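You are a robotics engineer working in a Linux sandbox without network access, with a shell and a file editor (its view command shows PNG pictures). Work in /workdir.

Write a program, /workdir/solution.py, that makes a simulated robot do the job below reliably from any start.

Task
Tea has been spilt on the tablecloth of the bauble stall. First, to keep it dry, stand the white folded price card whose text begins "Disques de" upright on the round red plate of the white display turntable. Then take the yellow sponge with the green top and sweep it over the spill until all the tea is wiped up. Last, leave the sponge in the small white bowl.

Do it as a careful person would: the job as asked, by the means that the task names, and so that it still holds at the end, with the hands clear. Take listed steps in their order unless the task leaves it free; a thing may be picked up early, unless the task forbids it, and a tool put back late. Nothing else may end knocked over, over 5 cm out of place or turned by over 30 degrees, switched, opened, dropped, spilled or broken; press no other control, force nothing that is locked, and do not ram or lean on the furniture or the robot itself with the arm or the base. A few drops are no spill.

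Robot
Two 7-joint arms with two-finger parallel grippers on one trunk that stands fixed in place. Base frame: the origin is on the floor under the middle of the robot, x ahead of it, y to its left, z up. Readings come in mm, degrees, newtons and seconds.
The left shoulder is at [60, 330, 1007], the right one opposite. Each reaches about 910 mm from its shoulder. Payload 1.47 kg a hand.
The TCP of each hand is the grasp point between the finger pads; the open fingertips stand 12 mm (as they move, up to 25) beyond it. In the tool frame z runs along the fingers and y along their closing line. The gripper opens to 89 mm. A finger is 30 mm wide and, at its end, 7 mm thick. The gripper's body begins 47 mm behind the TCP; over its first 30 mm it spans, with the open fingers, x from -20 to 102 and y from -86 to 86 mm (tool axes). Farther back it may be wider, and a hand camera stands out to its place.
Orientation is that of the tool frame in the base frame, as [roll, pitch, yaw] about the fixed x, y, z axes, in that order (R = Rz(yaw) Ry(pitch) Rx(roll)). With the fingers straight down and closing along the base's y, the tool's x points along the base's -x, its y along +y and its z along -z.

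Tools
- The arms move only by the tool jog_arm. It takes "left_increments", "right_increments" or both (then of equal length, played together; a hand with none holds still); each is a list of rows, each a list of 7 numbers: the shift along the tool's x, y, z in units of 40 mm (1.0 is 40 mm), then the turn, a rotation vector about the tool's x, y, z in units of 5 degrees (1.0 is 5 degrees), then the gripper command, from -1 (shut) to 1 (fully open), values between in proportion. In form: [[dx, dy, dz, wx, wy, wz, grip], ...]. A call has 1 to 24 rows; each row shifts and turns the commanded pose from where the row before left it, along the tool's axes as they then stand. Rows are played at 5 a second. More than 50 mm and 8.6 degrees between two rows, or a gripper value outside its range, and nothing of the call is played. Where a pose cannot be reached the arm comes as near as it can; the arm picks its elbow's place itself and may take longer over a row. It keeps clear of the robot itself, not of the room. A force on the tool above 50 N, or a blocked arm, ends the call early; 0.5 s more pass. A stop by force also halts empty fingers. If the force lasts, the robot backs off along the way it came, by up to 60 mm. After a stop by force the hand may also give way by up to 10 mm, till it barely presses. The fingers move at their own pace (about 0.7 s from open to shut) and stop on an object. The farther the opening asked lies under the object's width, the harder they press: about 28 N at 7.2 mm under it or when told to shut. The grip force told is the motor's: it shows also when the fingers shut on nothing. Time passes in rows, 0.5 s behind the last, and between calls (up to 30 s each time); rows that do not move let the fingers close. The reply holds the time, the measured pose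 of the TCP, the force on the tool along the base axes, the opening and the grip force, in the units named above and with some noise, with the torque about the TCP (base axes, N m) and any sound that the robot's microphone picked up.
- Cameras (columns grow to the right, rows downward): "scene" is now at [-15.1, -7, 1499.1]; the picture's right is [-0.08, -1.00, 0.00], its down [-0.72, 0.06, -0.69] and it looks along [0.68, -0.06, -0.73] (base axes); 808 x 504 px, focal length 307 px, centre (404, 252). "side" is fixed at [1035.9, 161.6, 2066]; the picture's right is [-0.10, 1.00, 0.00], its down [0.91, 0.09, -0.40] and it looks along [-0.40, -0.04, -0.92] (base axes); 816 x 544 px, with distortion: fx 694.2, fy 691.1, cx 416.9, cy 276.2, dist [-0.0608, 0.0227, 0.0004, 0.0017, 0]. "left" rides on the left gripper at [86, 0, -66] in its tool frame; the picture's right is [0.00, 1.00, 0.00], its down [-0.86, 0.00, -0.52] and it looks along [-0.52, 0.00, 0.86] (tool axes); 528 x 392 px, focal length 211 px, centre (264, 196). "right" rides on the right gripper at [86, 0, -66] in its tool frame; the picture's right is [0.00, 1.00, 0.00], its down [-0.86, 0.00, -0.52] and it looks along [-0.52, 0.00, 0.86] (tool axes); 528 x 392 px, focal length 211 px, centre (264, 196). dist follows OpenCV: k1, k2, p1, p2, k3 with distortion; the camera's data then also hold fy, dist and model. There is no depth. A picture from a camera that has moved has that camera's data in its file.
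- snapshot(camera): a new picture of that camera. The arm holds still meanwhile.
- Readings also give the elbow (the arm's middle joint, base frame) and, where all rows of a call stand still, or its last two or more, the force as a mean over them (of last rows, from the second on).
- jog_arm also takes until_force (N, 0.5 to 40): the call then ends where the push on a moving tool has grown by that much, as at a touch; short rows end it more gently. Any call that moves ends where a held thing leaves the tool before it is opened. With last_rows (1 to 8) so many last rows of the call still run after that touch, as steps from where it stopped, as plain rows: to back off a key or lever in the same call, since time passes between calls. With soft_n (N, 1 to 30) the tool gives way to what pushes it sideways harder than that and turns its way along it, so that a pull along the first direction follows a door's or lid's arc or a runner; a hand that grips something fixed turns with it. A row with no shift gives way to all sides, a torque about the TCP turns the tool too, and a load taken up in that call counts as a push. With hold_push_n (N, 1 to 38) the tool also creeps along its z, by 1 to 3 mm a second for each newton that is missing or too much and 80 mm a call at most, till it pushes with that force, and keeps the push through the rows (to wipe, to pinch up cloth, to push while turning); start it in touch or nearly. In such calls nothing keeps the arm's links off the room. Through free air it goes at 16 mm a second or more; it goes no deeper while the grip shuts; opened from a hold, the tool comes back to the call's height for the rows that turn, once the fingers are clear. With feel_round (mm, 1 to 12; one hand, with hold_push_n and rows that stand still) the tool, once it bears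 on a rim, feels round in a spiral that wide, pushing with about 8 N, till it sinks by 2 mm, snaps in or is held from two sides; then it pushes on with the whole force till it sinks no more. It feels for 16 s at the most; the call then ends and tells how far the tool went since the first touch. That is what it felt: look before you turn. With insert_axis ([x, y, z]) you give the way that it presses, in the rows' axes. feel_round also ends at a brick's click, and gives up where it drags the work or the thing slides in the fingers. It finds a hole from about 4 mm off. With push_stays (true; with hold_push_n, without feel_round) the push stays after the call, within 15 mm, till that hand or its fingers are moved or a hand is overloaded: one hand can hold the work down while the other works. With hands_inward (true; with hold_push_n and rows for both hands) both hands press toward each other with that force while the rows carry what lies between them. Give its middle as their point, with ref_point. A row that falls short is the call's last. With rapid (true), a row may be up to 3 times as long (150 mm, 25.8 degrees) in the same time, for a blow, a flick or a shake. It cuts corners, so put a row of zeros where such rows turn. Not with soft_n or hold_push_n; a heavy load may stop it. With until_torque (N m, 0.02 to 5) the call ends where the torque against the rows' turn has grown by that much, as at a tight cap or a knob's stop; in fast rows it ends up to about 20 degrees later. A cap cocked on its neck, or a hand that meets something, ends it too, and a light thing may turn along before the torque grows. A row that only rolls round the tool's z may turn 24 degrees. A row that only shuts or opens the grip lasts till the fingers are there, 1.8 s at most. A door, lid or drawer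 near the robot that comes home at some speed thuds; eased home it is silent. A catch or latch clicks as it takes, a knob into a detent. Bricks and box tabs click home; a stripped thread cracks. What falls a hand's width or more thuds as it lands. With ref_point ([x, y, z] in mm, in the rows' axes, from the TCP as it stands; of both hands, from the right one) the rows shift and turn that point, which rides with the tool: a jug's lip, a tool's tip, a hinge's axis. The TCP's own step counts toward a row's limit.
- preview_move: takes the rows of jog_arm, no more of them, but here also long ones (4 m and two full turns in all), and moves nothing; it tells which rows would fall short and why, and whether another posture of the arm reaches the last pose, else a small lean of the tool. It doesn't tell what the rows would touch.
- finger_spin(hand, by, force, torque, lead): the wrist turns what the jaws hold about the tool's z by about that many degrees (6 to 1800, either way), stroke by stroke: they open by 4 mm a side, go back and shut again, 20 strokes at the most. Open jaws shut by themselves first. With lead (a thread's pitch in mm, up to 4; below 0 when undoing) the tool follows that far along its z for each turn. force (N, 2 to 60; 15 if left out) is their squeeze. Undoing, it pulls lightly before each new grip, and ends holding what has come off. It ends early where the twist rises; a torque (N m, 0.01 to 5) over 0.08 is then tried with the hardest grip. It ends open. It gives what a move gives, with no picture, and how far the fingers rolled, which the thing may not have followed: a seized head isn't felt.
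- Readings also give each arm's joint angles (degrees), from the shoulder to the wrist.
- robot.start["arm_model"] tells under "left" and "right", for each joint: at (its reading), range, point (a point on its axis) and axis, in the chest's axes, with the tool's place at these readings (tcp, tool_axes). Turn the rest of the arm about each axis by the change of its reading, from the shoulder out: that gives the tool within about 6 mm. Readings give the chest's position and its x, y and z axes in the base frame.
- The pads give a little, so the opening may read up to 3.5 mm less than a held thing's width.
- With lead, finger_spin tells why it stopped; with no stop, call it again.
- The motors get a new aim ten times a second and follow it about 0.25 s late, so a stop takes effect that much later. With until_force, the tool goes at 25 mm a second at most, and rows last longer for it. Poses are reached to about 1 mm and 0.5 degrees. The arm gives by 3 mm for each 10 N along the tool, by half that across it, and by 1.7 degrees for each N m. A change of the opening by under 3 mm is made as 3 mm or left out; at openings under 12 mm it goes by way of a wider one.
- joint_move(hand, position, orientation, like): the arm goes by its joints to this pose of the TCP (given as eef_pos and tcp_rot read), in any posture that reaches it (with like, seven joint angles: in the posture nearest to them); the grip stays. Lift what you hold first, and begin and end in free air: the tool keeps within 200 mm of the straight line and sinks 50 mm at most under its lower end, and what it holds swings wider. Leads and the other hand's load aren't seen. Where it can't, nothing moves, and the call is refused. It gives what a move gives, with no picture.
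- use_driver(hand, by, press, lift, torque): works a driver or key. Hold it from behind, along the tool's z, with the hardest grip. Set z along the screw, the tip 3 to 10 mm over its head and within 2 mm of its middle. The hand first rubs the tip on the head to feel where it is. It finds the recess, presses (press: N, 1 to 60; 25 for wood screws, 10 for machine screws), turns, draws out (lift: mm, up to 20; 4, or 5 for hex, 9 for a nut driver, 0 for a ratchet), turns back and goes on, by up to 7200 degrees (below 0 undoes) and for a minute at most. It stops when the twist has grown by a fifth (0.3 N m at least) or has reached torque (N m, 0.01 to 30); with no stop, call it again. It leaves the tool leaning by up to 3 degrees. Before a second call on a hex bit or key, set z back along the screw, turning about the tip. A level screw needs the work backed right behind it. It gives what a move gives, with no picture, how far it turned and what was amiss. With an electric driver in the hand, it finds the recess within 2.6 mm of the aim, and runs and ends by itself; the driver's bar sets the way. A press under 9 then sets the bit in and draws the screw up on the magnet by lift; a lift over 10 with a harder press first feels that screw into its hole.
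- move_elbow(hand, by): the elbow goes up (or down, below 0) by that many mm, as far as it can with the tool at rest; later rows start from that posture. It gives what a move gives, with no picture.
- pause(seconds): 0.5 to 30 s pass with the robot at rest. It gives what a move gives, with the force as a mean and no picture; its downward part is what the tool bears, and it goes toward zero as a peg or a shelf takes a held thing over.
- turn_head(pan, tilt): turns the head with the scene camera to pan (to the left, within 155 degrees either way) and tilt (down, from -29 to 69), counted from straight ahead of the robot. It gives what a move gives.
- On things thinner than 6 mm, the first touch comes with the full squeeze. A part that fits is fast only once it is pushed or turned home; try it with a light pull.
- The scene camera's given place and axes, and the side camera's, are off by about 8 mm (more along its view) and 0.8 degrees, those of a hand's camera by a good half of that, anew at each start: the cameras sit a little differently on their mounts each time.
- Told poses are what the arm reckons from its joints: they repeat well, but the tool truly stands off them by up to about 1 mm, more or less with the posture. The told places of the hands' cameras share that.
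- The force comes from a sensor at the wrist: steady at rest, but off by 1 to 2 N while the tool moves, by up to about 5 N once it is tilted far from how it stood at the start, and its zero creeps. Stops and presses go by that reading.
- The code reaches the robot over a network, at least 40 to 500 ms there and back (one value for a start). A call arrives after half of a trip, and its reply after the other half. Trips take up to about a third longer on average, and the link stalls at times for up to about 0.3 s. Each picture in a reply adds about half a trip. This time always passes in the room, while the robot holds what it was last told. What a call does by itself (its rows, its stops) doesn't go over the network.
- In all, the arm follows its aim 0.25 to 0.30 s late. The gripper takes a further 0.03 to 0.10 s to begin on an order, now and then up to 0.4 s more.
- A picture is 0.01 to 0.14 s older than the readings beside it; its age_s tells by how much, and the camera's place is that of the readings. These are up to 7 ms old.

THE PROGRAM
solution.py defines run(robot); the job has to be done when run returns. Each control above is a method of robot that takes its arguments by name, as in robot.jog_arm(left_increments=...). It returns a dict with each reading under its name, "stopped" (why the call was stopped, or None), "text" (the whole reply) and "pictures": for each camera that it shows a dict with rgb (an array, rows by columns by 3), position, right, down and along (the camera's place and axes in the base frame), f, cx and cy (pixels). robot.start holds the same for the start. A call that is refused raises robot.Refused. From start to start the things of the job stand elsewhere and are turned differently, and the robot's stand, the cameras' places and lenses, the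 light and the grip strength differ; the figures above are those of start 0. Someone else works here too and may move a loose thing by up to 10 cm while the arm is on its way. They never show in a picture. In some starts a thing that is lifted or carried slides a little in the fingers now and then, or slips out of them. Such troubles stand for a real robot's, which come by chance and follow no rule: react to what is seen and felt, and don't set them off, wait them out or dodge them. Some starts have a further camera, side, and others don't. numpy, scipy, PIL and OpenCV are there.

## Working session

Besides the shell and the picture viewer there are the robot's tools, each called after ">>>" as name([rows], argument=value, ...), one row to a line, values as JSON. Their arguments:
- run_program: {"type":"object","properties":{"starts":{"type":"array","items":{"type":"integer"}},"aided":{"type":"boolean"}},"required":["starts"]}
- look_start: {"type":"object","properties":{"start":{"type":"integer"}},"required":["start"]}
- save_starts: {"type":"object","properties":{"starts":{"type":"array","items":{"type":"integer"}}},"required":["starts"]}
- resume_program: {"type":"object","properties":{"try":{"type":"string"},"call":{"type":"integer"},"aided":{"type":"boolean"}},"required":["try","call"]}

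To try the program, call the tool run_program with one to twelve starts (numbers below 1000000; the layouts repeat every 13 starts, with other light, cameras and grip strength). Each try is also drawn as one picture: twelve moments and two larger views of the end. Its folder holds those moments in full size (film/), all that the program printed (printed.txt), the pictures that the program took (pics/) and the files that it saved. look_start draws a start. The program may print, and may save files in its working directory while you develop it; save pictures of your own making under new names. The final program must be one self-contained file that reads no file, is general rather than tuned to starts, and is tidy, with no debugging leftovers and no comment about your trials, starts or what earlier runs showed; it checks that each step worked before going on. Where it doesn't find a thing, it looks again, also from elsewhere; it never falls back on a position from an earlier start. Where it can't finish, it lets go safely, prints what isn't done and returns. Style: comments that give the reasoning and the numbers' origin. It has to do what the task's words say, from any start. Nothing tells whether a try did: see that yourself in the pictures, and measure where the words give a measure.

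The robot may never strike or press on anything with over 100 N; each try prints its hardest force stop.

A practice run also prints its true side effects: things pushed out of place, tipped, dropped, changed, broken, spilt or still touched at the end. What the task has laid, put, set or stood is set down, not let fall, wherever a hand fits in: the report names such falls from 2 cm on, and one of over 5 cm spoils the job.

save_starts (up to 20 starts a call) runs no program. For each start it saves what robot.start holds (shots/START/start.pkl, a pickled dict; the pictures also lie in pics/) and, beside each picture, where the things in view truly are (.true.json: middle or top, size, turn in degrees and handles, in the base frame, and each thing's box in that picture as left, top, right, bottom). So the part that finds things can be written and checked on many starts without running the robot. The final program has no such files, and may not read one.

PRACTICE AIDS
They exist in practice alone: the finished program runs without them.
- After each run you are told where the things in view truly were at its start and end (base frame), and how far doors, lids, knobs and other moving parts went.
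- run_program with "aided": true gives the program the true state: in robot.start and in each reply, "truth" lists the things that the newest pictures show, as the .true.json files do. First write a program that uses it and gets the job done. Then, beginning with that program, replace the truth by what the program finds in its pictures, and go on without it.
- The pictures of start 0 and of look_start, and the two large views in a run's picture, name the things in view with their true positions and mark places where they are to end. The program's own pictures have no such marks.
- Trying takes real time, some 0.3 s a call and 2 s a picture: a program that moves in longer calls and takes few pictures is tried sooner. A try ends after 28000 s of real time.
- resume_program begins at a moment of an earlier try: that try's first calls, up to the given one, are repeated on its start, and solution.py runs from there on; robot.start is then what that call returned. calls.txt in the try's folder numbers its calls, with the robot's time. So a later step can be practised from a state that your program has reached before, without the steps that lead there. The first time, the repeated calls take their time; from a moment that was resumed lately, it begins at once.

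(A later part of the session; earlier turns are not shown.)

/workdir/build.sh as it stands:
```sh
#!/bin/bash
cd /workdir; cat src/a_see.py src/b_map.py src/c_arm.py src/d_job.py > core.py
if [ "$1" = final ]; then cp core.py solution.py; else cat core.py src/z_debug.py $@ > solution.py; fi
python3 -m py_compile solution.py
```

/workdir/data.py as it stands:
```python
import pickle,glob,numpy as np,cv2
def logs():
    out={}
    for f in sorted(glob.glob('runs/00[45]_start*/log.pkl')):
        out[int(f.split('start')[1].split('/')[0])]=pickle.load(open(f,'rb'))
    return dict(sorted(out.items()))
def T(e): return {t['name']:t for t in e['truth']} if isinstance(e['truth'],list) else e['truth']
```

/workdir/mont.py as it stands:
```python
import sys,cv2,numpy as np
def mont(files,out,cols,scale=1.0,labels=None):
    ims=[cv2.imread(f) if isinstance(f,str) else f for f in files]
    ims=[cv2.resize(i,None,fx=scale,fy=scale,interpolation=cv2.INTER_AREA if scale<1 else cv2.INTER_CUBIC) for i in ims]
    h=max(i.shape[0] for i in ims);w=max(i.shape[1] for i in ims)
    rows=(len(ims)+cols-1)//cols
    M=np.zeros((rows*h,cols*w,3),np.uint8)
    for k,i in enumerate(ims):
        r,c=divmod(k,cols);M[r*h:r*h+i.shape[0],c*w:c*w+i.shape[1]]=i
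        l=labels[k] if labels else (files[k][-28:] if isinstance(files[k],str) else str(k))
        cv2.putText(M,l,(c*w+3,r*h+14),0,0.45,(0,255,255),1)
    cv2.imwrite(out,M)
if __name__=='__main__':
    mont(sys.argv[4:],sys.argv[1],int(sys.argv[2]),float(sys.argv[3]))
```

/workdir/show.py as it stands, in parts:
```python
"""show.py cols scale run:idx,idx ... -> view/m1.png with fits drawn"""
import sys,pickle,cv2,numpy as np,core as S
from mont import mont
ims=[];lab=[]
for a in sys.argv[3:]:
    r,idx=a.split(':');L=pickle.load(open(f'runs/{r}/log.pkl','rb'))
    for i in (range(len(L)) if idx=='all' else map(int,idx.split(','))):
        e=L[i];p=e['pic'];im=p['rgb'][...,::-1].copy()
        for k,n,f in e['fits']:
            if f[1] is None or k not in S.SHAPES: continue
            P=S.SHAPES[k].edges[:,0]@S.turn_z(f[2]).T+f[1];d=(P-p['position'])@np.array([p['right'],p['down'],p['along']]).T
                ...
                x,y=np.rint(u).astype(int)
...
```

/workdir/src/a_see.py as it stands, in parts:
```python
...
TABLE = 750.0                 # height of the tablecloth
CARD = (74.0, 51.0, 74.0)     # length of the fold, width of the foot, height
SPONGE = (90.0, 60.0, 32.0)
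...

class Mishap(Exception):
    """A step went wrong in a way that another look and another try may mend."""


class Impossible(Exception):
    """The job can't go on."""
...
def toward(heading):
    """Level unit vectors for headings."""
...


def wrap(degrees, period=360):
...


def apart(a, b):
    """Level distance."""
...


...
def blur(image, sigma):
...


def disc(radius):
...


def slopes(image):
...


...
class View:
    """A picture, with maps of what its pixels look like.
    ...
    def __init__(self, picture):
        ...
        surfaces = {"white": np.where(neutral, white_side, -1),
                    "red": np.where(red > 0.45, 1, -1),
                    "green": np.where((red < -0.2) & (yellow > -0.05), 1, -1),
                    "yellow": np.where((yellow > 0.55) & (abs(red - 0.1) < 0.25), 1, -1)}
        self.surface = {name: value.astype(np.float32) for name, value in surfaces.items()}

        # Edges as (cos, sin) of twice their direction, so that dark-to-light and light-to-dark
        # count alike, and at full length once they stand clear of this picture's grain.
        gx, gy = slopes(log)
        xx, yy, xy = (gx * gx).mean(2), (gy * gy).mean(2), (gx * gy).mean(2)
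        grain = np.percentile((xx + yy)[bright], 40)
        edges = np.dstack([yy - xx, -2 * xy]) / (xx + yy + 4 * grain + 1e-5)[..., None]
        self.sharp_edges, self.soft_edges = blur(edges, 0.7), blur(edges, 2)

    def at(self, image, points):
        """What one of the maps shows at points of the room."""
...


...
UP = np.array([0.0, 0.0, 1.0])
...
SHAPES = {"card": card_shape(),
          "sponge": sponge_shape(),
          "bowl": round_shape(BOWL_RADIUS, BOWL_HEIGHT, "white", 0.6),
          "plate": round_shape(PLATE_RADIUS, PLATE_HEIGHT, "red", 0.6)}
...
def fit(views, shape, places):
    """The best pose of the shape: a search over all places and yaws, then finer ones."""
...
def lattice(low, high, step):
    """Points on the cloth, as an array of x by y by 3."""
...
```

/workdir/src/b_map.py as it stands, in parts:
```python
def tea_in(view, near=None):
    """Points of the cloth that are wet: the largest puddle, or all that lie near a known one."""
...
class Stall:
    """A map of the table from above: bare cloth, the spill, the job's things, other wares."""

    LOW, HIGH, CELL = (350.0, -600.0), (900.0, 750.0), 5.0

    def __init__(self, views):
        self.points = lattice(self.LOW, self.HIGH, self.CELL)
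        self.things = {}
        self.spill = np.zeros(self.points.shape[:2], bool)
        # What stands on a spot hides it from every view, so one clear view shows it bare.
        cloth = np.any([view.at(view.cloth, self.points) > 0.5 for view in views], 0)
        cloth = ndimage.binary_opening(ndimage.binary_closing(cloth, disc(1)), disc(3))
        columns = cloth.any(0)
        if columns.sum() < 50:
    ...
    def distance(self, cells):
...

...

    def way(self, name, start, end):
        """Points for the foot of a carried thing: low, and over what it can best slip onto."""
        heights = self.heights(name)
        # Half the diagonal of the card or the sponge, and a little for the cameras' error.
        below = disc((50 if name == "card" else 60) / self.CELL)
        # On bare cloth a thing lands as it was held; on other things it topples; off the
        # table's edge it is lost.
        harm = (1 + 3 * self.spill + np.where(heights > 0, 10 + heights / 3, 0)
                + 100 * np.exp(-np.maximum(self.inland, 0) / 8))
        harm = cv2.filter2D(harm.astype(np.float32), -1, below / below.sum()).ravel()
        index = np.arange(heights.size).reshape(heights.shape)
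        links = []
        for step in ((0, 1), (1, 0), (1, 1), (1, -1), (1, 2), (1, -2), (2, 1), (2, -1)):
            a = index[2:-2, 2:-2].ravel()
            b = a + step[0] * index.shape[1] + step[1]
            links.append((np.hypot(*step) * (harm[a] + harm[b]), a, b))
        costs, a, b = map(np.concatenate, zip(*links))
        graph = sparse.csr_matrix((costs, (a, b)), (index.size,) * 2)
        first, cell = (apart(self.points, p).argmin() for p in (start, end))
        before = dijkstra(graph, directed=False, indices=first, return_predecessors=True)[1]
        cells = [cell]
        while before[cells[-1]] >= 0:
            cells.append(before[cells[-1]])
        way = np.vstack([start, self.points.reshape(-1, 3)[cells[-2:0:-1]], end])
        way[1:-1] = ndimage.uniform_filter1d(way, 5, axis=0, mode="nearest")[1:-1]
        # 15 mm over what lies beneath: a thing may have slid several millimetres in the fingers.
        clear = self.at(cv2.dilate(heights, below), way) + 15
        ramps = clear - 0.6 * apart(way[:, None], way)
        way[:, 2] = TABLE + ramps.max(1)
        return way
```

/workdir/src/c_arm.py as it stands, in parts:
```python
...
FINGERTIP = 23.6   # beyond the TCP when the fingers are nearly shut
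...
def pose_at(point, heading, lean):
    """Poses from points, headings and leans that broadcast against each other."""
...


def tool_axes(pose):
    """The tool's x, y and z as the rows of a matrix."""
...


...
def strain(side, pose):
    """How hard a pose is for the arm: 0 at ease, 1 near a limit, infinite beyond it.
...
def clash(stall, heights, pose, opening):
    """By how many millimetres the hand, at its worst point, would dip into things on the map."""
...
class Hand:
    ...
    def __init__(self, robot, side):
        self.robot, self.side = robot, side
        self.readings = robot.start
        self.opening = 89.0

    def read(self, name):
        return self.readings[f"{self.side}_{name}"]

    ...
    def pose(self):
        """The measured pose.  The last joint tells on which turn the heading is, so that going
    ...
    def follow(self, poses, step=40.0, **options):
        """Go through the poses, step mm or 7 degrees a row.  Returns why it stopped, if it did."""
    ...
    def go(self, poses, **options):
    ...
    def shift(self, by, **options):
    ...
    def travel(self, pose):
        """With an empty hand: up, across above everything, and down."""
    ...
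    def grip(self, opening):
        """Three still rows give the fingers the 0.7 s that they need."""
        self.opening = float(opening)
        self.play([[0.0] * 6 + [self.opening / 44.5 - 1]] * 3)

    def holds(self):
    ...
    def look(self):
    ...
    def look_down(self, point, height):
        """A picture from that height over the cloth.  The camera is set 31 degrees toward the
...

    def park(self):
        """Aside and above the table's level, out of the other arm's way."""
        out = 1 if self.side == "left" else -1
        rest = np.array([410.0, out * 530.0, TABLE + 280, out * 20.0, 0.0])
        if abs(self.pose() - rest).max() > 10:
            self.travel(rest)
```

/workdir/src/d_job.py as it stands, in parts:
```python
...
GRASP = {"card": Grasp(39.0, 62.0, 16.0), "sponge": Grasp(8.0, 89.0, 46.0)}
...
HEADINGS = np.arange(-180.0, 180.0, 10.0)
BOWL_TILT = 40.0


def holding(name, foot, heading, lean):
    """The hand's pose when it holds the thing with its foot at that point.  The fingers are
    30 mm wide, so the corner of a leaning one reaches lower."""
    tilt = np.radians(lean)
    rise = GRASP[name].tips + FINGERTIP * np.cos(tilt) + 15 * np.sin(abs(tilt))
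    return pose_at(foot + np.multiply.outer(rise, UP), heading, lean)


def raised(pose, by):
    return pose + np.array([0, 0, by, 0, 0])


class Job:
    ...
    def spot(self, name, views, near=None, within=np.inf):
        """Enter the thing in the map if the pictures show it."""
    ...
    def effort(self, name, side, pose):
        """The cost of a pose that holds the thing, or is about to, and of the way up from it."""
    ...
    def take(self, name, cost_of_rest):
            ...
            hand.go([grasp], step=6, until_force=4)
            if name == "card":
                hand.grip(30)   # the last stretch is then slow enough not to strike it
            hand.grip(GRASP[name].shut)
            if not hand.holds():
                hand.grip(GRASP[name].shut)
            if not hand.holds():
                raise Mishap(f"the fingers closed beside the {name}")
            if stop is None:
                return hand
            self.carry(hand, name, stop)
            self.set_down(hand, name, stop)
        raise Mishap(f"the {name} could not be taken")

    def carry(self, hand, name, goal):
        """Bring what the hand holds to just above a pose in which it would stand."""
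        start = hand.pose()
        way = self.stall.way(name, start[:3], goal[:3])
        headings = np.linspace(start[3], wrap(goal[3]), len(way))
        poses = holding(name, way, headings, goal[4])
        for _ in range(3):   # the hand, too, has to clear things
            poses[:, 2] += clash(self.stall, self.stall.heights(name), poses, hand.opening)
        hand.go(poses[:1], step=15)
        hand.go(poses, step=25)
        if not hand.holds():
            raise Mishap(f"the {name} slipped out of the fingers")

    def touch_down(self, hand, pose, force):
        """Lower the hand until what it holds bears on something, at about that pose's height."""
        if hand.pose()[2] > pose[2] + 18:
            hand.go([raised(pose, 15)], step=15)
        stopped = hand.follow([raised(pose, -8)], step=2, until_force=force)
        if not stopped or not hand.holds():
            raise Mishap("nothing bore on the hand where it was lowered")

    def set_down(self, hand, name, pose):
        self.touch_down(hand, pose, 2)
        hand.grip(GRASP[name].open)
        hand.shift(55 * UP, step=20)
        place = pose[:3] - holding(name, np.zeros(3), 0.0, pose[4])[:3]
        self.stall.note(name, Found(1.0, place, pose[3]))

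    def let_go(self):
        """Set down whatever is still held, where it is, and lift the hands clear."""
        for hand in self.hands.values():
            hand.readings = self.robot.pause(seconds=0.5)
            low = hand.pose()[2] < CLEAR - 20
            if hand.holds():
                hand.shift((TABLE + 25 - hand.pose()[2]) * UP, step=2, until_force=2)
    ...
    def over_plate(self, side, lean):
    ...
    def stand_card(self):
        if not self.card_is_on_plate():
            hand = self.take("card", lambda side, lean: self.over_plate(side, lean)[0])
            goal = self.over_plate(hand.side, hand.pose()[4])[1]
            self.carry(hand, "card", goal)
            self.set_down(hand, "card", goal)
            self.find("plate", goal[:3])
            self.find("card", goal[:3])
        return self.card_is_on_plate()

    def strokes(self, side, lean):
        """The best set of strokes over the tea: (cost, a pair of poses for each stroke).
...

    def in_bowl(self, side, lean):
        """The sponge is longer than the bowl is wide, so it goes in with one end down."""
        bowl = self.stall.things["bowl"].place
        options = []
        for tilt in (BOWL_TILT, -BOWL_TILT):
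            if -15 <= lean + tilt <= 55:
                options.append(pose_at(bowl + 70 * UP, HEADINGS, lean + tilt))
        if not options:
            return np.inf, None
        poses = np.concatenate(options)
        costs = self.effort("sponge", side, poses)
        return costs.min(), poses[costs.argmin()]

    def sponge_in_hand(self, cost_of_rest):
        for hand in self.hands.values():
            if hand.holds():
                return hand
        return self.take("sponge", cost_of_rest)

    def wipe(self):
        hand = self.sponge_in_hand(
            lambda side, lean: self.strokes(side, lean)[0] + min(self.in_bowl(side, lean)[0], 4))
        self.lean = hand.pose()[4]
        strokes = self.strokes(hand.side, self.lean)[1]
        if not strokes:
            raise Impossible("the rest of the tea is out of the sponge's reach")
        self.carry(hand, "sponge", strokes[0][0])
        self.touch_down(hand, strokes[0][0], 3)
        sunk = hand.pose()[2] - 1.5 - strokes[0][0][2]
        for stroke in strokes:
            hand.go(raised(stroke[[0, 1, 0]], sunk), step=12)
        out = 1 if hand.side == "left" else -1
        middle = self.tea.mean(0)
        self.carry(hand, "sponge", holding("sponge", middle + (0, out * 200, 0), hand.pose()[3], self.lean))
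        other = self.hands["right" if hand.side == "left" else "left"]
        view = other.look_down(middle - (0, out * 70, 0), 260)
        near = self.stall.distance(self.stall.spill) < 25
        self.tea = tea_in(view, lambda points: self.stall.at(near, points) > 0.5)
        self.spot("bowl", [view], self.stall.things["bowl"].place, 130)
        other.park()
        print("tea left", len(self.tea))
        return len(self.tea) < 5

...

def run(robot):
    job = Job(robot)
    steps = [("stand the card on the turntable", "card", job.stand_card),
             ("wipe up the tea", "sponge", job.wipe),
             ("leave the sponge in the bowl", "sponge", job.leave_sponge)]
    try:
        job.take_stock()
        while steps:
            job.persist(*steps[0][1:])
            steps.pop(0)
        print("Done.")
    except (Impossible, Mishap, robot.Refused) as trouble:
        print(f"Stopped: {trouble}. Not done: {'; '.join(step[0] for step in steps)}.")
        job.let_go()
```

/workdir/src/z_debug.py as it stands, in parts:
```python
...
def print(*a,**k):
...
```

View /workdir/view/m1.png

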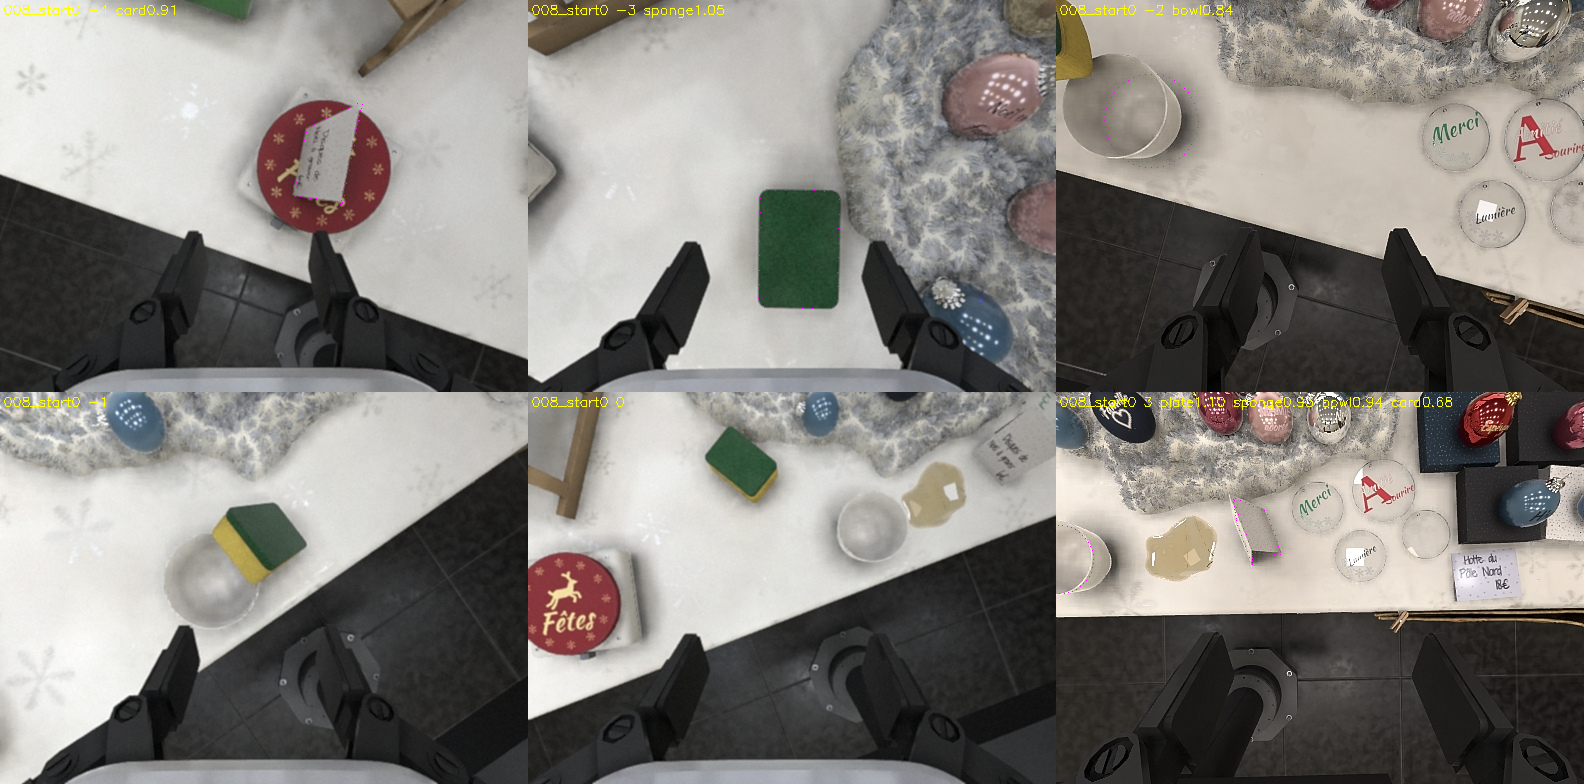

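```bash
cd /workdir && python3 - <<'E'
def sub(f,a,b,n=1):
    s=open(f).read(); assert s.count(a)>=1,(f,a); open(f,'w').write(s.replace(a,b))
def between(f,a,b,new):
    s=open(f).read(); i=s.index(a); j=s.index(b,i); open(f,'w').write(s[:i]+new+s[j:])
sub('src/a_see.py',"        gx, gy = slopes(log)\n","        gx, gy = slopes(log - blur(log, HP))\n")
sub('src/a_see.py',"class Mishap","HP=3.\nclass Mishap")
between('src/b_map.py','    def way(self','        index = np.arange','''    def harm(self, name):
        """How bad it is if the thing slips out over each spot.  On bare cloth it lands as it was
        held; on other things it topples; off the table's edge it is lost."""
        heights = self.heights(name)
        harm = (1 + 3 * self.spill + np.where(heights > 0, 10 + heights / 3, 0)
                + 100 * np.exp(-np.maximum(self.inland, 0) / 8))
        return cv2.filter2D(harm.astype(np.float32), -1, self.BELOW / self.BELOW.sum())

    def clearance(self, name, points):
        """How high the thing's foot is carried: 15 mm over what lies beneath, since it may have
        slid several millimetres in the fingers."""
        return TABLE + 15 + self.at(cv2.dilate(self.heights(name), self.BELOW), points)

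    def way(self, name, start, end, toll):
        """Points for the foot of a carried thing: the way of least harm and toll."""
        harm = (self.harm(name) + toll).ravel()
''')
sub('src/b_map.py',"index = np.arange(heights.size).reshape(heights.shape)","index = np.arange(toll.size).reshape(toll.shape)")
between('src/b_map.py','        # 15 mm over what lies beneath: a thing','        return way','''        way[:, 2] = (self.clearance(name, way) - 0.6 * apart(way[:, None], way)).max(1)   # ramps
''')
sub('src/b_map.py',"(900.0, 750.0), 5.0\n","(900.0, 750.0), 5.0\n    BELOW = disc(55 / CELL)   # what a carried thing covers: half its diagonal, and a little\n")
sub('src/c_arm.py',"        self.opening = 89.0\n","        self.opening = 89.0\n        self.level = 0.0   # the lean at which what it holds is level\n")
sub('src/c_arm.py',"        self.opening = float(opening)\n","        self.opening = min(float(opening), 89.0)\n")
sub('src/c_arm.py',"            self.travel(rest)\n","            self.travel(rest)\n            self.raise_elbow()\n")
sub('src/c_arm.py',"    def park(self):",'''    def raise_elbow(self):
        """The elbow wanders from move to move, and takes the wrist's joints toward their stops."""
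        self.readings = self.robot.move_elbow(hand=self.side, by=150)

    def park(self):''')
J='src/d_job.py'
between(J,'def holding(','def raised','''def holding(name, foot, heading, level, tilt=0.0):
    """The hand's pose when the thing's lowest edge is at the height of that point.

    The thing is level at the hand's lean `level`, and is now tilted by `tilt` beyond that.  The
    fingers are 30 mm wide, so the corner of a leaning one reaches lower.
    """
    lean = np.radians(level)
    rise = GRASP[name].tips + FINGERTIP * np.cos(lean) + 15 * np.sin(abs(lean))
    half_length = (CARD if name == "card" else SPONGE)[0] / 2
    rise = rise * np.cos(np.radians(tilt)) + half_length * np.sin(np.radians(abs(tilt)))
    return pose_at(foot + np.multiply.outer(rise, UP), heading, level + tilt)


''')
sub(J,"BOWL_TILT = 40.0","BOWL_TILT = 42.0")
sub(J,"            if stop is None:\n","            hand.level = grasp[4]\n            if stop is None:\n")
between(J,'    def carry(self','    def touch_down','''    def carry(self, hand, name, goal):
        """Bring what the hand holds to a goal's place and attitude, just clear of what is there."""
        start = hand.pose()

        def poses_along(feet):
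            gone = apart(feet, start) / (apart(feet, start) + apart(feet, goal) + 1e-6)
            heading = start[3] + gone * (wrap(goal[3]) - start[3])
            lean = start[4] + gone * (goal[4] - start[4])
            return holding(name, feet, heading, hand.level, lean - hand.level)

        toll = np.minimum(strain(hand.side, poses_along(self.stall.points + 50 * UP)), 200)
        poses = poses_along(self.stall.way(name, start[:3], goal[:3], toll))
        poses[-1, 3:] = goal[3:]
        for _ in range(3):   # the hand, too, has to clear things
            poses[:, 2] += clash(self.stall, self.stall.heights(name), poses, hand.opening)
        hand.go(poses[:1], step=15)
        hand.go(poses, step=25)
        if not hand.holds():
            raise Mishap(f"the {name} slipped out of the fingers")

    def peek(self, hand, point, ahead):
        """A picture of a spot by the hand that holds the sponge.  The sponge hides the lower half
        of it, so the hand stops short of the spot and leans until its camera looks down."""
        feet = point - ahead * toward(HEADINGS)
        feet[:, 2] = self.stall.clearance("sponge", feet)
        poses = holding("sponge", feet, HEADINGS, hand.level, max(38 - hand.level, 0))
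        costs = (self.effort("sponge", hand.side, poses)
                 + self.stall.at(self.stall.harm("sponge"), feet) / 5)
        if not np.isfinite(costs.min()):
            raise Mishap("the hand can't look there with the sponge in it")
        self.carry(hand, "sponge", poses[costs.argmin()])
        return hand.look()

''')
sub(J,"self.over_plate(hand.side, hand.pose()[4])","self.over_plate(hand.side, hand.level)")
between(J,'    def in_bowl(self','    def sponge_in_hand','''    def in_bowl(self, side, level):
        """The best pose for the sponge in the bowl: (cost, pose).

        The sponge is longer than the bowl is wide, so it goes in with one end down.  It then
        lies on the rim with that end against the far wall, its lowest edge 14 mm over the cloth
        and the TCP 5 mm from the bowl's middle toward the raised end.
        """
        bowl = self.stall.things["bowl"].place + 14 * UP
        poses = np.array([holding("sponge", bowl + np.sign(tilt) * 5 * toward(HEADINGS), HEADINGS,
                                  level, tilt) for tilt in (BOWL_TILT, -BOWL_TILT)]).reshape(-1, 5)
        # Farther back the camera would come down on things; farther on, the wrist would.
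        poses = poses[(poses[:, 4] > -18) & (poses[:, 4] < 58)]
        if not len(poses):
            return np.inf, None
        costs = np.maximum(strain(side, poses), self.effort("sponge", side, raised(poses, 25)))
        return costs.min(), poses[costs.argmin()]

''')
between(J,'        self.lean = hand.pose()[4]','def run(robot)','''        strokes = self.strokes(hand.side, hand.level)[1]
        if not strokes:
            raise Impossible("the rest of the tea is out of the sponge's reach")
        self.carry(hand, "sponge", strokes[0][0])
        self.touch_down(hand, strokes[0][0], 3)
        sunk = hand.pose()[2] - 1.5 - strokes[0][0][2]
        for stroke in strokes:
            hand.go(raised(stroke[[0, 1, 0]], sunk), step=12)
        view = self.peek(hand, self.stall.points[self.stall.spill].mean(0), 150)
        near = self.stall.distance(self.stall.spill) < 25
        self.tea = tea_in(view, lambda points: self.stall.at(near, points) > 0.5)
        print("tea left", len(self.tea))
        return len(self.tea) < 5

    def leave_sponge(self):
        hand = self.sponge_in_hand(lambda side, lean: self.in_bowl(side, lean)[0])
        bowl = self.stall.things["bowl"].place
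        if not self.spot("bowl", [self.peek(hand, bowl, 115)], bowl, 130):
            raise Mishap("the bowl isn't where it was")
        goal = self.in_bowl(hand.side, hand.level)[1]
        # In on a slant, so that the low end passes well inside the rim.
        slant = np.append(UP + 0.45 * np.sign(goal[4] - hand.level) * toward(goal[3]), (0, 0))
        self.carry(hand, "sponge", goal + 50 * slant)
        hand.go([goal + 25 * slant], step=10)
        hand.follow([goal - 6 * slant], step=2, until_force=1.5)
        hand.grip(65)
        hand.shift(-60 * tool_axes(goal)[2], step=15)
        hand.look_down(goal[:3], 260)
        return True


''')
E
./build.sh
cat > t7.py <<'E'
"""re-fit logged views; margins between true and false fits"""
import sys,glob,pickle,numpy as np,core as S
from data import *
for a in sys.argv[1:]:
    if '=' in a: k,v=a.split('=');setattr(S,k,float(v))
N={'card':'christmas disc price card','sponge':'sponge','bowl':'weighing bowl','plate':'turntable'}
cases=[]
for s,l in logs().items():
    for tag,k in(('card930','card'),('card865','card'),('bowl','bowl')):
        e=[e for e in l if e['tag']==tag]
        if e: cases.append((f'old{s}{tag}',k,[e[-1]['pic']],T(e[-1])))
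    cases.append((f'old{s}sv','bowl',[l[1]['pic']],T(l[3])))
L=pickle.load(open('runs/008_start0/log.pkl','rb'));cases.append(('edge','bowl',[L[-2]['pic']],L[-2]['truth']))
R={}
for nm,k,pics,t in cases:
    c=np.array(t[N[k]]['centre']);V=[S.View(p) for p in pics]
    uv=(c-V[0].eye)@V[0].axes.T
    if abs(uv[0]/uv[2])>1.0 or uv[1]/uv[2]>.25: continue
    P=S.lattice(c[:2]-101,c[:2]+100,5).reshape(-1,3);P=P[P[:,0]>c[0]-30];d=S.apart(P,c)
    g=S.fit(V,S.SHAPES[k],P[d<9]);b=S.fit(V,S.SHAPES[k],P[d>28])
    R.setdefault(k,[]).append((g.score,b.score if b.place is not None and S.apart(b.place,c)>15 else 0))
for k,m in R.items():
    m=np.array(m);d=np.sort(m[:,0]-m[:,1]);print(sys.argv[1:],k,len(m),'margins',np.round(d[:4],2),'mean %.3f'%d.mean(),'low good',np.round(np.sort(m[:,0])[:3],2),'top bad',np.round(np.sort(m[:,1])[-3:],2))
E
export OMP_NUM_THREADS=1 OPENBLAS_NUM_THREADS=1; printf '%s\n' HP=2 HP=3 HP=5 HP=60 | xargs -P2 -L1 python3 t7.py
```

```text
['HP=2'] card 25 margins [0.14 0.16 0.2  0.21] mean 0.264 low good [0.56 0.66 0.66] top bad [0.59 0.6  0.61]
['HP=2'] bowl 16 margins [0.16 0.19 0.21 0.24] mean 0.319 low good [0.61 0.67 0.68] top bad [0.52 0.56 0.56]
['HP=3'] card 25 margins [0.14 0.17 0.19 0.21] mean 0.269 low good [0.58 0.67 0.67] top bad [0.58 0.61 0.63]
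['HP=3'] bowl 16 margins [0.15 0.2  0.2  0.25] mean 0.315 low good [0.67 0.69 0.7 ] top bad [0.55 0.56 0.6 ]
['HP=5'] card 25 margins [0.12 0.17 0.18 0.21] mean 0.263 low good [0.61 0.66 0.67] top bad [0.58 0.61 0.64]
['HP=5'] bowl 16 margins [0.16 0.17 0.18 0.18] mean 0.292 low good [0.69 0.72 0.75] top bad [0.6  0.6  0.62]
['HP=60'] card 25 margins [0.1  0.14 0.15 0.15] mean 0.253 low good [0.62 0.65 0.66] top bad [0.55 0.55 0.57]
['HP=60'] bowl 16 margins [-0.03  0.11  0.12  0.22] mean 0.239 low good [0.71 0.79 0.82] top bad [0.73 0.73 0.79]
```

```bash
cd /workdir && sed -i '/^HP=3.$/d; s/blur(log, HP)/blur(log, 3)/' src/a_see.py && ./build.sh && cat > lg.sh <<'E'
#!/bin/bash
# lg.sh run from [to]
sed -n "/$2/,${3:-\$}p" runs/$1/moves.txt | sed -E 's/stopped in row ([0-9]+) \((left|right) hand\): the force[^c]*c[^c]*(mu|muc|much)? /TOUCH\1 /; s/stopped in row ([0-9]+) \((left|right) hand\): the held thing[^;]*;?/LEFT\1/; s/ p\[.*//; s/\.[0-9]([],])/\1/g; s/\{.until_force.: /{/' | cut -c1-200
E
chmod +x lg.sh
```

```text
(no output)
```

>>> run_program(starts=[4,0,5], aided=true)

```text
start 4: the program ran to its end; ended at 144 s after 63 calls; force stops 0; side effects: sponge is still touched; picture: runs/009_start4/film.png
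truly, at the start (base frame, mm): christmas disc price card middle [522.0, -217.0, 787.0], turned 3.0 degrees; turntable top [612.0, 540.0, 796.0], turned 4.0 degrees; sponge middle [585.0, 44.0, 766.0]; weighing bowl middle [614.0, 200.0, 774.0], turned 169.0 degrees; bauble middle [741.0, -47.0, 814.0], turned -27.0 degrees; bauble cap middle [757.0, -15.0, 823.0], turned -27.0 degrees; acrylic disc middle [644.0, -287.0, 751.0], turned -52.0 degrees; acrylic disc middle [567.0, -353.0, 751.0], turned -60.0 degrees; bauble middle [753.0, -223.0, 790.0], turned -33.0 degrees; bauble middle [770.0, -153.0, 787.0], turned -32.0 degrees; bauble cap middle [773.0, -193.0, 797.0], turned -33.0 degrees; bauble cap middle [788.0, -123.0, 794.0], turned -32.0 degrees; wooden peg middle [463.0, -413.0, 746.0], turned -90.0 degrees; bauble middle [749.0, 70.0, 786.0], turned -25.0 degrees; turntable switch middle [611.0, 458.0, 767.0], slid to 0.0 (shut 0.0, open 14.0); bauble cap middle [776.0, -273.0, 795.0], turned -36.0 degrees
truly, at the end (base frame, mm): christmas disc price card middle [610.0, 535.0, 833.0], turned 21.0 degrees; turntable top [612.0, 540.0, 796.0], turned 5.0 degrees; sponge middle [563.0, 154.0, 872.0]; weighing bowl middle [611.0, 199.0, 774.0], turned 171.0 degrees; bauble middle [749.0, 70.0, 786.0], turned -25.0 degrees; bauble cap middle [764.0, 101.0, 795.0], turned -25.0 degrees; bauble cap middle [757.0, -15.0, 823.0], turned -27.0 degrees; bauble middle [741.0, -47.0, 814.0], turned -27.0 degrees; turntable plate middle [612.0, 540.0, 792.0], turned to 0.5 degrees (shut 0.0, open 360.0); display turntable middle [612.0, 540.0, 768.0], turned 4.0 degrees; turntable switch middle [611.0, 458.0, 767.0], slid to 0.0 (shut 0.0, open 14.0);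 bauble middle [857.0, 43.0, 788.0], turned -51.0 degrees; bauble cap middle [860.0, -15.0, 810.0], turned -32.0 degrees; bauble middle [842.0, -45.0, 801.0], turned -32.0 degrees; bauble cap middle [885.0, 34.0, 809.0], turned -51.0 degrees; bauble cap middle [911.0, 124.0, 821.0], turned -37.0 degrees
truly, parts that move: turntable switch slides from 0 (shut) to 14 (open) mm: 0 at the start, 0 to 0 on the way, 0 at the end; turntable plate turns from 0 (shut) to 360 (open) degrees: 0 at the start, 0 to 0.5 on the way, 0.5 at the end; cash box key turns from 0 (shut) to 90 (open) degrees: 0 at the start, 0 to 0 on the way, 0 at the end; cash box lid turns from 0 (shut) to 105 (open) degrees: -0 at the start, -0 to -0 on the way, -0 at the end
tea left 0
Done.

start 0: the program ran to its end; ended at 197 s after 85 calls; force stops 0; side effects: sponge is still touched; picture: runs/009_start0/film.png
truly, at the start (base frame, mm): christmas disc price card middle [600.0, -243.0, 787.0], turned -159.0 degrees; turntable top [621.0, 458.0, 796.0], turned -103.0 degrees; sponge middle [730.0, 152.0, 766.0]; weighing bowl middle [565.0, 11.0, 774.0], turned -149.0 degrees; turntable switch middle [543.0, 483.0, 767.0], slid to 0.0 (shut 0.0, open 14.0); turntable plate middle [621.0, 458.0, 792.0], turned to 0.0 degrees (shut 0.0, open 360.0); display turntable middle [621.0, 458.0, 768.0], turned -103.0 degrees
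truly, at the end (base frame, mm): christmas disc price card middle [619.0, 457.0, 833.0], turned -171.0 degrees; turntable top [621.0, 458.0, 796.0], turned -103.0 degrees; sponge middle [496.0, 66.0, 892.0]; weighing bowl middle [566.0, 15.0, 774.0], turned -160.0 degrees; bauble middle [749.0, 20.0, 786.0], turned -25.0 degrees; bauble cap middle [764.0, 51.0, 795.0], turned -25.0 degrees; wooden peg middle [463.0, -463.0, 746.0], turned -90.0 degrees; bauble cap middle [757.0, -65.0, 823.0], turned -27.0 degrees; eighteen euro price card middle [535.0, -598.0, 753.0], turned -86.0 degrees; bauble middle [741.0, -97.0, 814.0], turned -27.0 degrees; bauble cap middle [643.0, -630.0, 830.0], turned -56.0 degrees; bauble middle [629.0, -622.0, 797.0], turned -56.0 degrees; acrylic disc middle [600.0, -506.0, 751.0], turned -70.0 degrees; acrylic disc middle [567.0, -403.0, 751.0], turned -60.0 degrees; speckled card stand middle [639.0, -610.0, 761.0], turned -89.0 degrees; bauble middle [630.0, -739.0, 797.0], turned -64.0 degrees
truly, parts that move: turntable switch slides from 0 (shut) to 14 (open) mm: 0 at the start, 0 to 0 on the way, 0 at the end; turntable plate turns from 0 (shut) to 360 (open) degrees: 0 at the start, 0 to 0.5 on the way, 0.3 at the end; cash box key turns from 0 (shut) to 90 (open) degrees: 0 at the start, 0 to 0 on the way, 0 at the end
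tea left 0
Done.

start 5: the program ran to its end; ended at 156 s after 65 calls; force stops 0; side effects: none; picture: runs/009_start5/film.png
truly, at the start (base frame, mm): christmas disc price card middle [617.0, -298.0, 787.0], turned -56.0 degrees; turntable top [561.0, 309.0, 796.0], turned 44.0 degrees; sponge middle [594.0, -43.0, 766.0]; weighing bowl middle [580.0, 106.0, 774.0], turned -8.0 degrees; turntable plate middle [561.0, 309.0, 792.0], turned to 0.0 degrees (shut 0.0, open 360.0); display turntable middle [561.0, 309.0, 768.0], turned 44.0 degrees; turntable switch middle [613.0, 245.0, 767.0], slid to 0.0 (shut 0.0, open 14.0); small yarn tree middle [945.0, 361.0, 998.0], turned -90.0 degrees; bauble cap middle [764.0, 1.0, 795.0], turned -25.0 degrees; bauble middle [741.0, -147.0, 814.0], turned -27.0 degrees; wooden sledge middle [928.0, 371.0, 820.0], turned -34.0 degrees; bauble cap middle [757.0, -115.0, 823.0], turned -27.0 degrees; acrylic disc middle [644.0, -387.0, 751.0], turned -52.0 degrees; acrylic disc middle [567.0, -453.0, 751.0], turned -60.0 degrees; bauble middle [749.0, -30.0, 786.0], turned -25.0 degrees; wooden peg middle [463.0, -513.0, 746.0], turned -90.0 degrees
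truly, at the end (base frame, mm): christmas disc price card middle [563.0, 312.0, 833.0], turned 51.0 degrees; turntable top [561.0, 309.0, 796.0], turned 43.0 degrees; sponge middle [562.0, 106.0, 810.0]; weighing bowl middle [567.0, 102.0, 774.0], turned 2.0 degrees; turntable switch middle [613.0, 245.0, 767.0], slid to 0.0 (shut 0.0, open 14.0); bauble middle [749.0, -30.0, 786.0], turned -25.0 degrees; bauble cap middle [764.0, 1.0, 795.0], turned -25.0 degrees; turntable plate middle [561.0, 309.0, 792.0], turned to -0.5 degrees (shut 0.0, open 360.0); display turntable middle [561.0, 309.0, 768.0], turned 44.0 degrees; bauble cap middle [757.0, -115.0, 823.0], turned -27.0 degrees; bauble middle [741.0, -147.0, 814.0], turned -27.0 degrees; bauble middle [857.0, -57.0, 788.0], turned -51.0 degrees; bauble cap middle [860.0, -115.0, 810.0], turned -32.0 degrees; bauble middle [841.0, -145.0, 801.0], turned -32.0 degrees; bauble cap middle [885.0, -66.0, 809.0], turned -51.0 degrees; bauble cap middle [788.0, -223.0, 794.0], turned -32.0 degrees
truly, parts that move: turntable plate turns from 0 (shut) to 360 (open) degrees: 0 at the start, -0.5 to 0 on the way, -0.5 at the end; turntable switch slides from 0 (shut) to 14 (open) mm: 0 at the start, 0 to 0 on the way, 0 at the end; cash box key turns from 0 (shut) to 90 (open) degrees: 0 at the start, 0 to 0 on the way, 0 at the end
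tea left 0
Done.
```

```bash
cd /workdir && for r in 009_start4 009_start0 009_start5; do echo == $r; ./lg.sh $r 'tea left' | sed 's/c\[[^ ]* //' | tail -16; done; python3 show.py 3 1 009_start4:-3,-2,-1 009_start5:-3,-2,-1
```

```text
== 009_start4
>> tea left 0
52 t120.4 r 1  [556,-223,827] [180,-37,80] [-0,0,-0] 47.6 6.6 q [-54,31,57,127,21,31,-101]  s[559,-213,810] b[614,200,774]
53 t124.9 r 14  [561,94,827] [-179,-38,59] [-0,0,-0] 47.6 6.7 q [15,35,28,113,27,0,-53]  s[566,104,810] b[614,200,774]
54 snap right pic 11 s[566,104,810] b[614,200,774]
   fit bowl 1 0.95 [611.5 200.5 750. ] 0.0 err [-2.5  0] 0.0s
55 t127.5 r 1  [561,95,828] [180,-38,59] [0,-0,-0] 47.6 6.1 q [15,35,28,113,27,0,-52]  s[566,105,811] b[614,200,774]
56 t131.2 r 13  [632,219,867] [179,-42,40] [0,0,-0] 47.6 6.2 q [54,50,-12,79,17,9,-6]  s[641,227,851] b[614,200,774]
57 t132.7 r 3  [624,210,842] [-180,-41,39] [0,0,-0] 47.6 6.5 q [53,50,-10,82,18,5,-7]  s[633,218,825] b[614,200,774]
58 t137.4 r 17 {1.5} [613,201,812] [179,-42,40] [0,0,0] 47.9 6.1 q [52,51,-8,86,18,0,-8] TOUCH17 s[623,209,797] b[614,200,774]
59 t139.1 r 3  [613,201,812] [179,-42,40] [0,-0,0] 64.8 0.3 q [52,51,-8,86,18,0,-8]  
60 t141.1 r 5  [583,175,856] [179,-42,40] [0,0,-0] 64.8 0.0 q [54,40,-9,99,18,-1,-9]  
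61 t142.5 r 2  [582,175,915] [-179,-42,39] [0,0,-0] 64.8 0.0 q [57,33,-13,99,17,5,-7]  
62 t143.8 r 2  [549,140,908] [179,-31,44] [0,-0,0] 64.8 0.0 q [56,26,-13,104,14,18,-10]  
63 snap right pic 12 s[563,154,872] b[611,199,774]
>> Done.
== 009_start0
>> tea left 0
74 t172.9 l 1  [638,22,859] [179,-38,-109] [-0,0,0] 47.2 4.9 q [-25,77,79,74,-38,67,-72]  s[636,14,835] b[565,11,774]
75 t175.5 l 8  [565,133,812] [-179,-38,-90] [-0,0,-0] 47.2 4.9 q [-57,71,75,116,-46,41,-54]  s[566,124,789] b[565,11,774]
76 snap left pic 15 s[566,124,788] b[565,11,774]
   fit bowl 1 0.88 [569.   17.5 750. ] 0.0 err [4.  6] 0.0s
77 t177.8 l 3  [566,132,847] [179,-38,-89] [-0,0,0] 47.2 5.6 q [-59,69,79,116,-43,44,-54]  s[566,124,824] b[565,11,774]
78 t181.1 l 8  [569,45,869] [-179,16,-90] [-0,0,0] 47.2 5.0 q [-3,49,58,81,-52,86,-30]  s[569,61,848] b[565,11,774]
79 t182.7 l 3  [567,33,846] [180,17,-90] [-0,-0,-0] 47.2 4.6 q [-1,53,58,80,-54,86,-28]  s[568,48,825] b[565,11,774]
80 t187.1 l 18 {1.5} [570,22,820] [-179,17,-90] [-0,0,0] 47.6 4.9 q [0,56,55,78,-55,84,-27] TOUCH17 s[570,37,800] b[566,14,777]
81 t189.7 l 3  [570,22,820] [-179,17,-90] [-0,0,0] 64.4 0.6 q [0,56,55,78,-55,84,-27]  
82 t191.6 l 5  [569,3,878] [-179,17,-90] [-0,0,-0] 64.4 0.5 q [4,53,56,71,-52,91,-29]  
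83 t192.8 l 1  [570,4,913] [180,17,-90] [-0,0,-0] 64.4 0.9 q [6,51,56,67,-50,95,-32]  
84 t196.1 l 12  [490,69,910] [-179,-30,-31] [-0,0,0] 64.4 0.4 q [-71,12,98,141,-43,13,33]  
85 snap left pic 16 s[496,66,892] b[566,15,774]
>> Done.
== 009_start5
>> tea left 0
54 t132.6 r 1  [554,-327,817] [-180,-37,79] [0,0,-0] 48.1 5.8 q [-154,-28,136,118,65,67,-137]  s[556,-315,799] b[580,106,774]
55 t136.4 r 13  [558,-7,817] [-179,-38,80] [0,0,-0] 48.1 6.0 q [-128,-30,150,113,78,43,-114]  s[561,5,799] b[580,106,774]
56 snap right pic 11 s[561,4,799] b[580,106,774]
   fit bowl 1 0.67 [576.5 109.5 750. ] 0.0 err [-3.5  3] 0.0s
57 t138.5 r 1  [558,-8,817] [-179,-38,80] [0,0,-0] 48.1 5.6 q [-128,-30,150,113,79,43,-114]  s[561,4,799] b[580,106,774]
58 t142.1 r 12  [597,127,867] [179,-41,40] [-0,0,-0] 48.1 5.4 q [-104,-42,143,98,79,13,-57]  s[609,136,850] b[580,106,774]
59 t143.7 r 3  [589,119,842] [179,-42,40] [0,0,-0] 48.1 5.6 q [-106,-43,147,98,87,10,-66]  s[601,128,826] b[580,106,774]
60 t148.4 r 18 {1.5} [579,111,814] [179,-41,40] [-0,0,0] 48.1 5.9 q [-104,-45,145,99,99,11,-76] TOUCH18 s[592,120,798] b[580,106,774]
61 t150.2 r 3  [580,112,814] [179,-41,40] [0,0,-0] 65.2 0.0 q [-104,-45,145,99,99,11,-76]  
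62 t152.3 r 5  [549,86,858] [179,-42,40] [0,0,-0] 65.2 0.0 q [-99,-34,142,110,96,9,-76]  
63 t153.8 r 2  [549,85,914] [-179,-42,39] [-0,0,-0] 65.2 0.0 q [-94,-27,136,113,76,10,-58]  
64 t155.3 r 2  [510,53,909] [-180,-30,40] [-0,0,-0] 65.2 0.0 q [-80,-24,120,121,52,21,-38]  
65 snap right pic 12 s[562,106,810] b[567,102,774]
>> Done.
```

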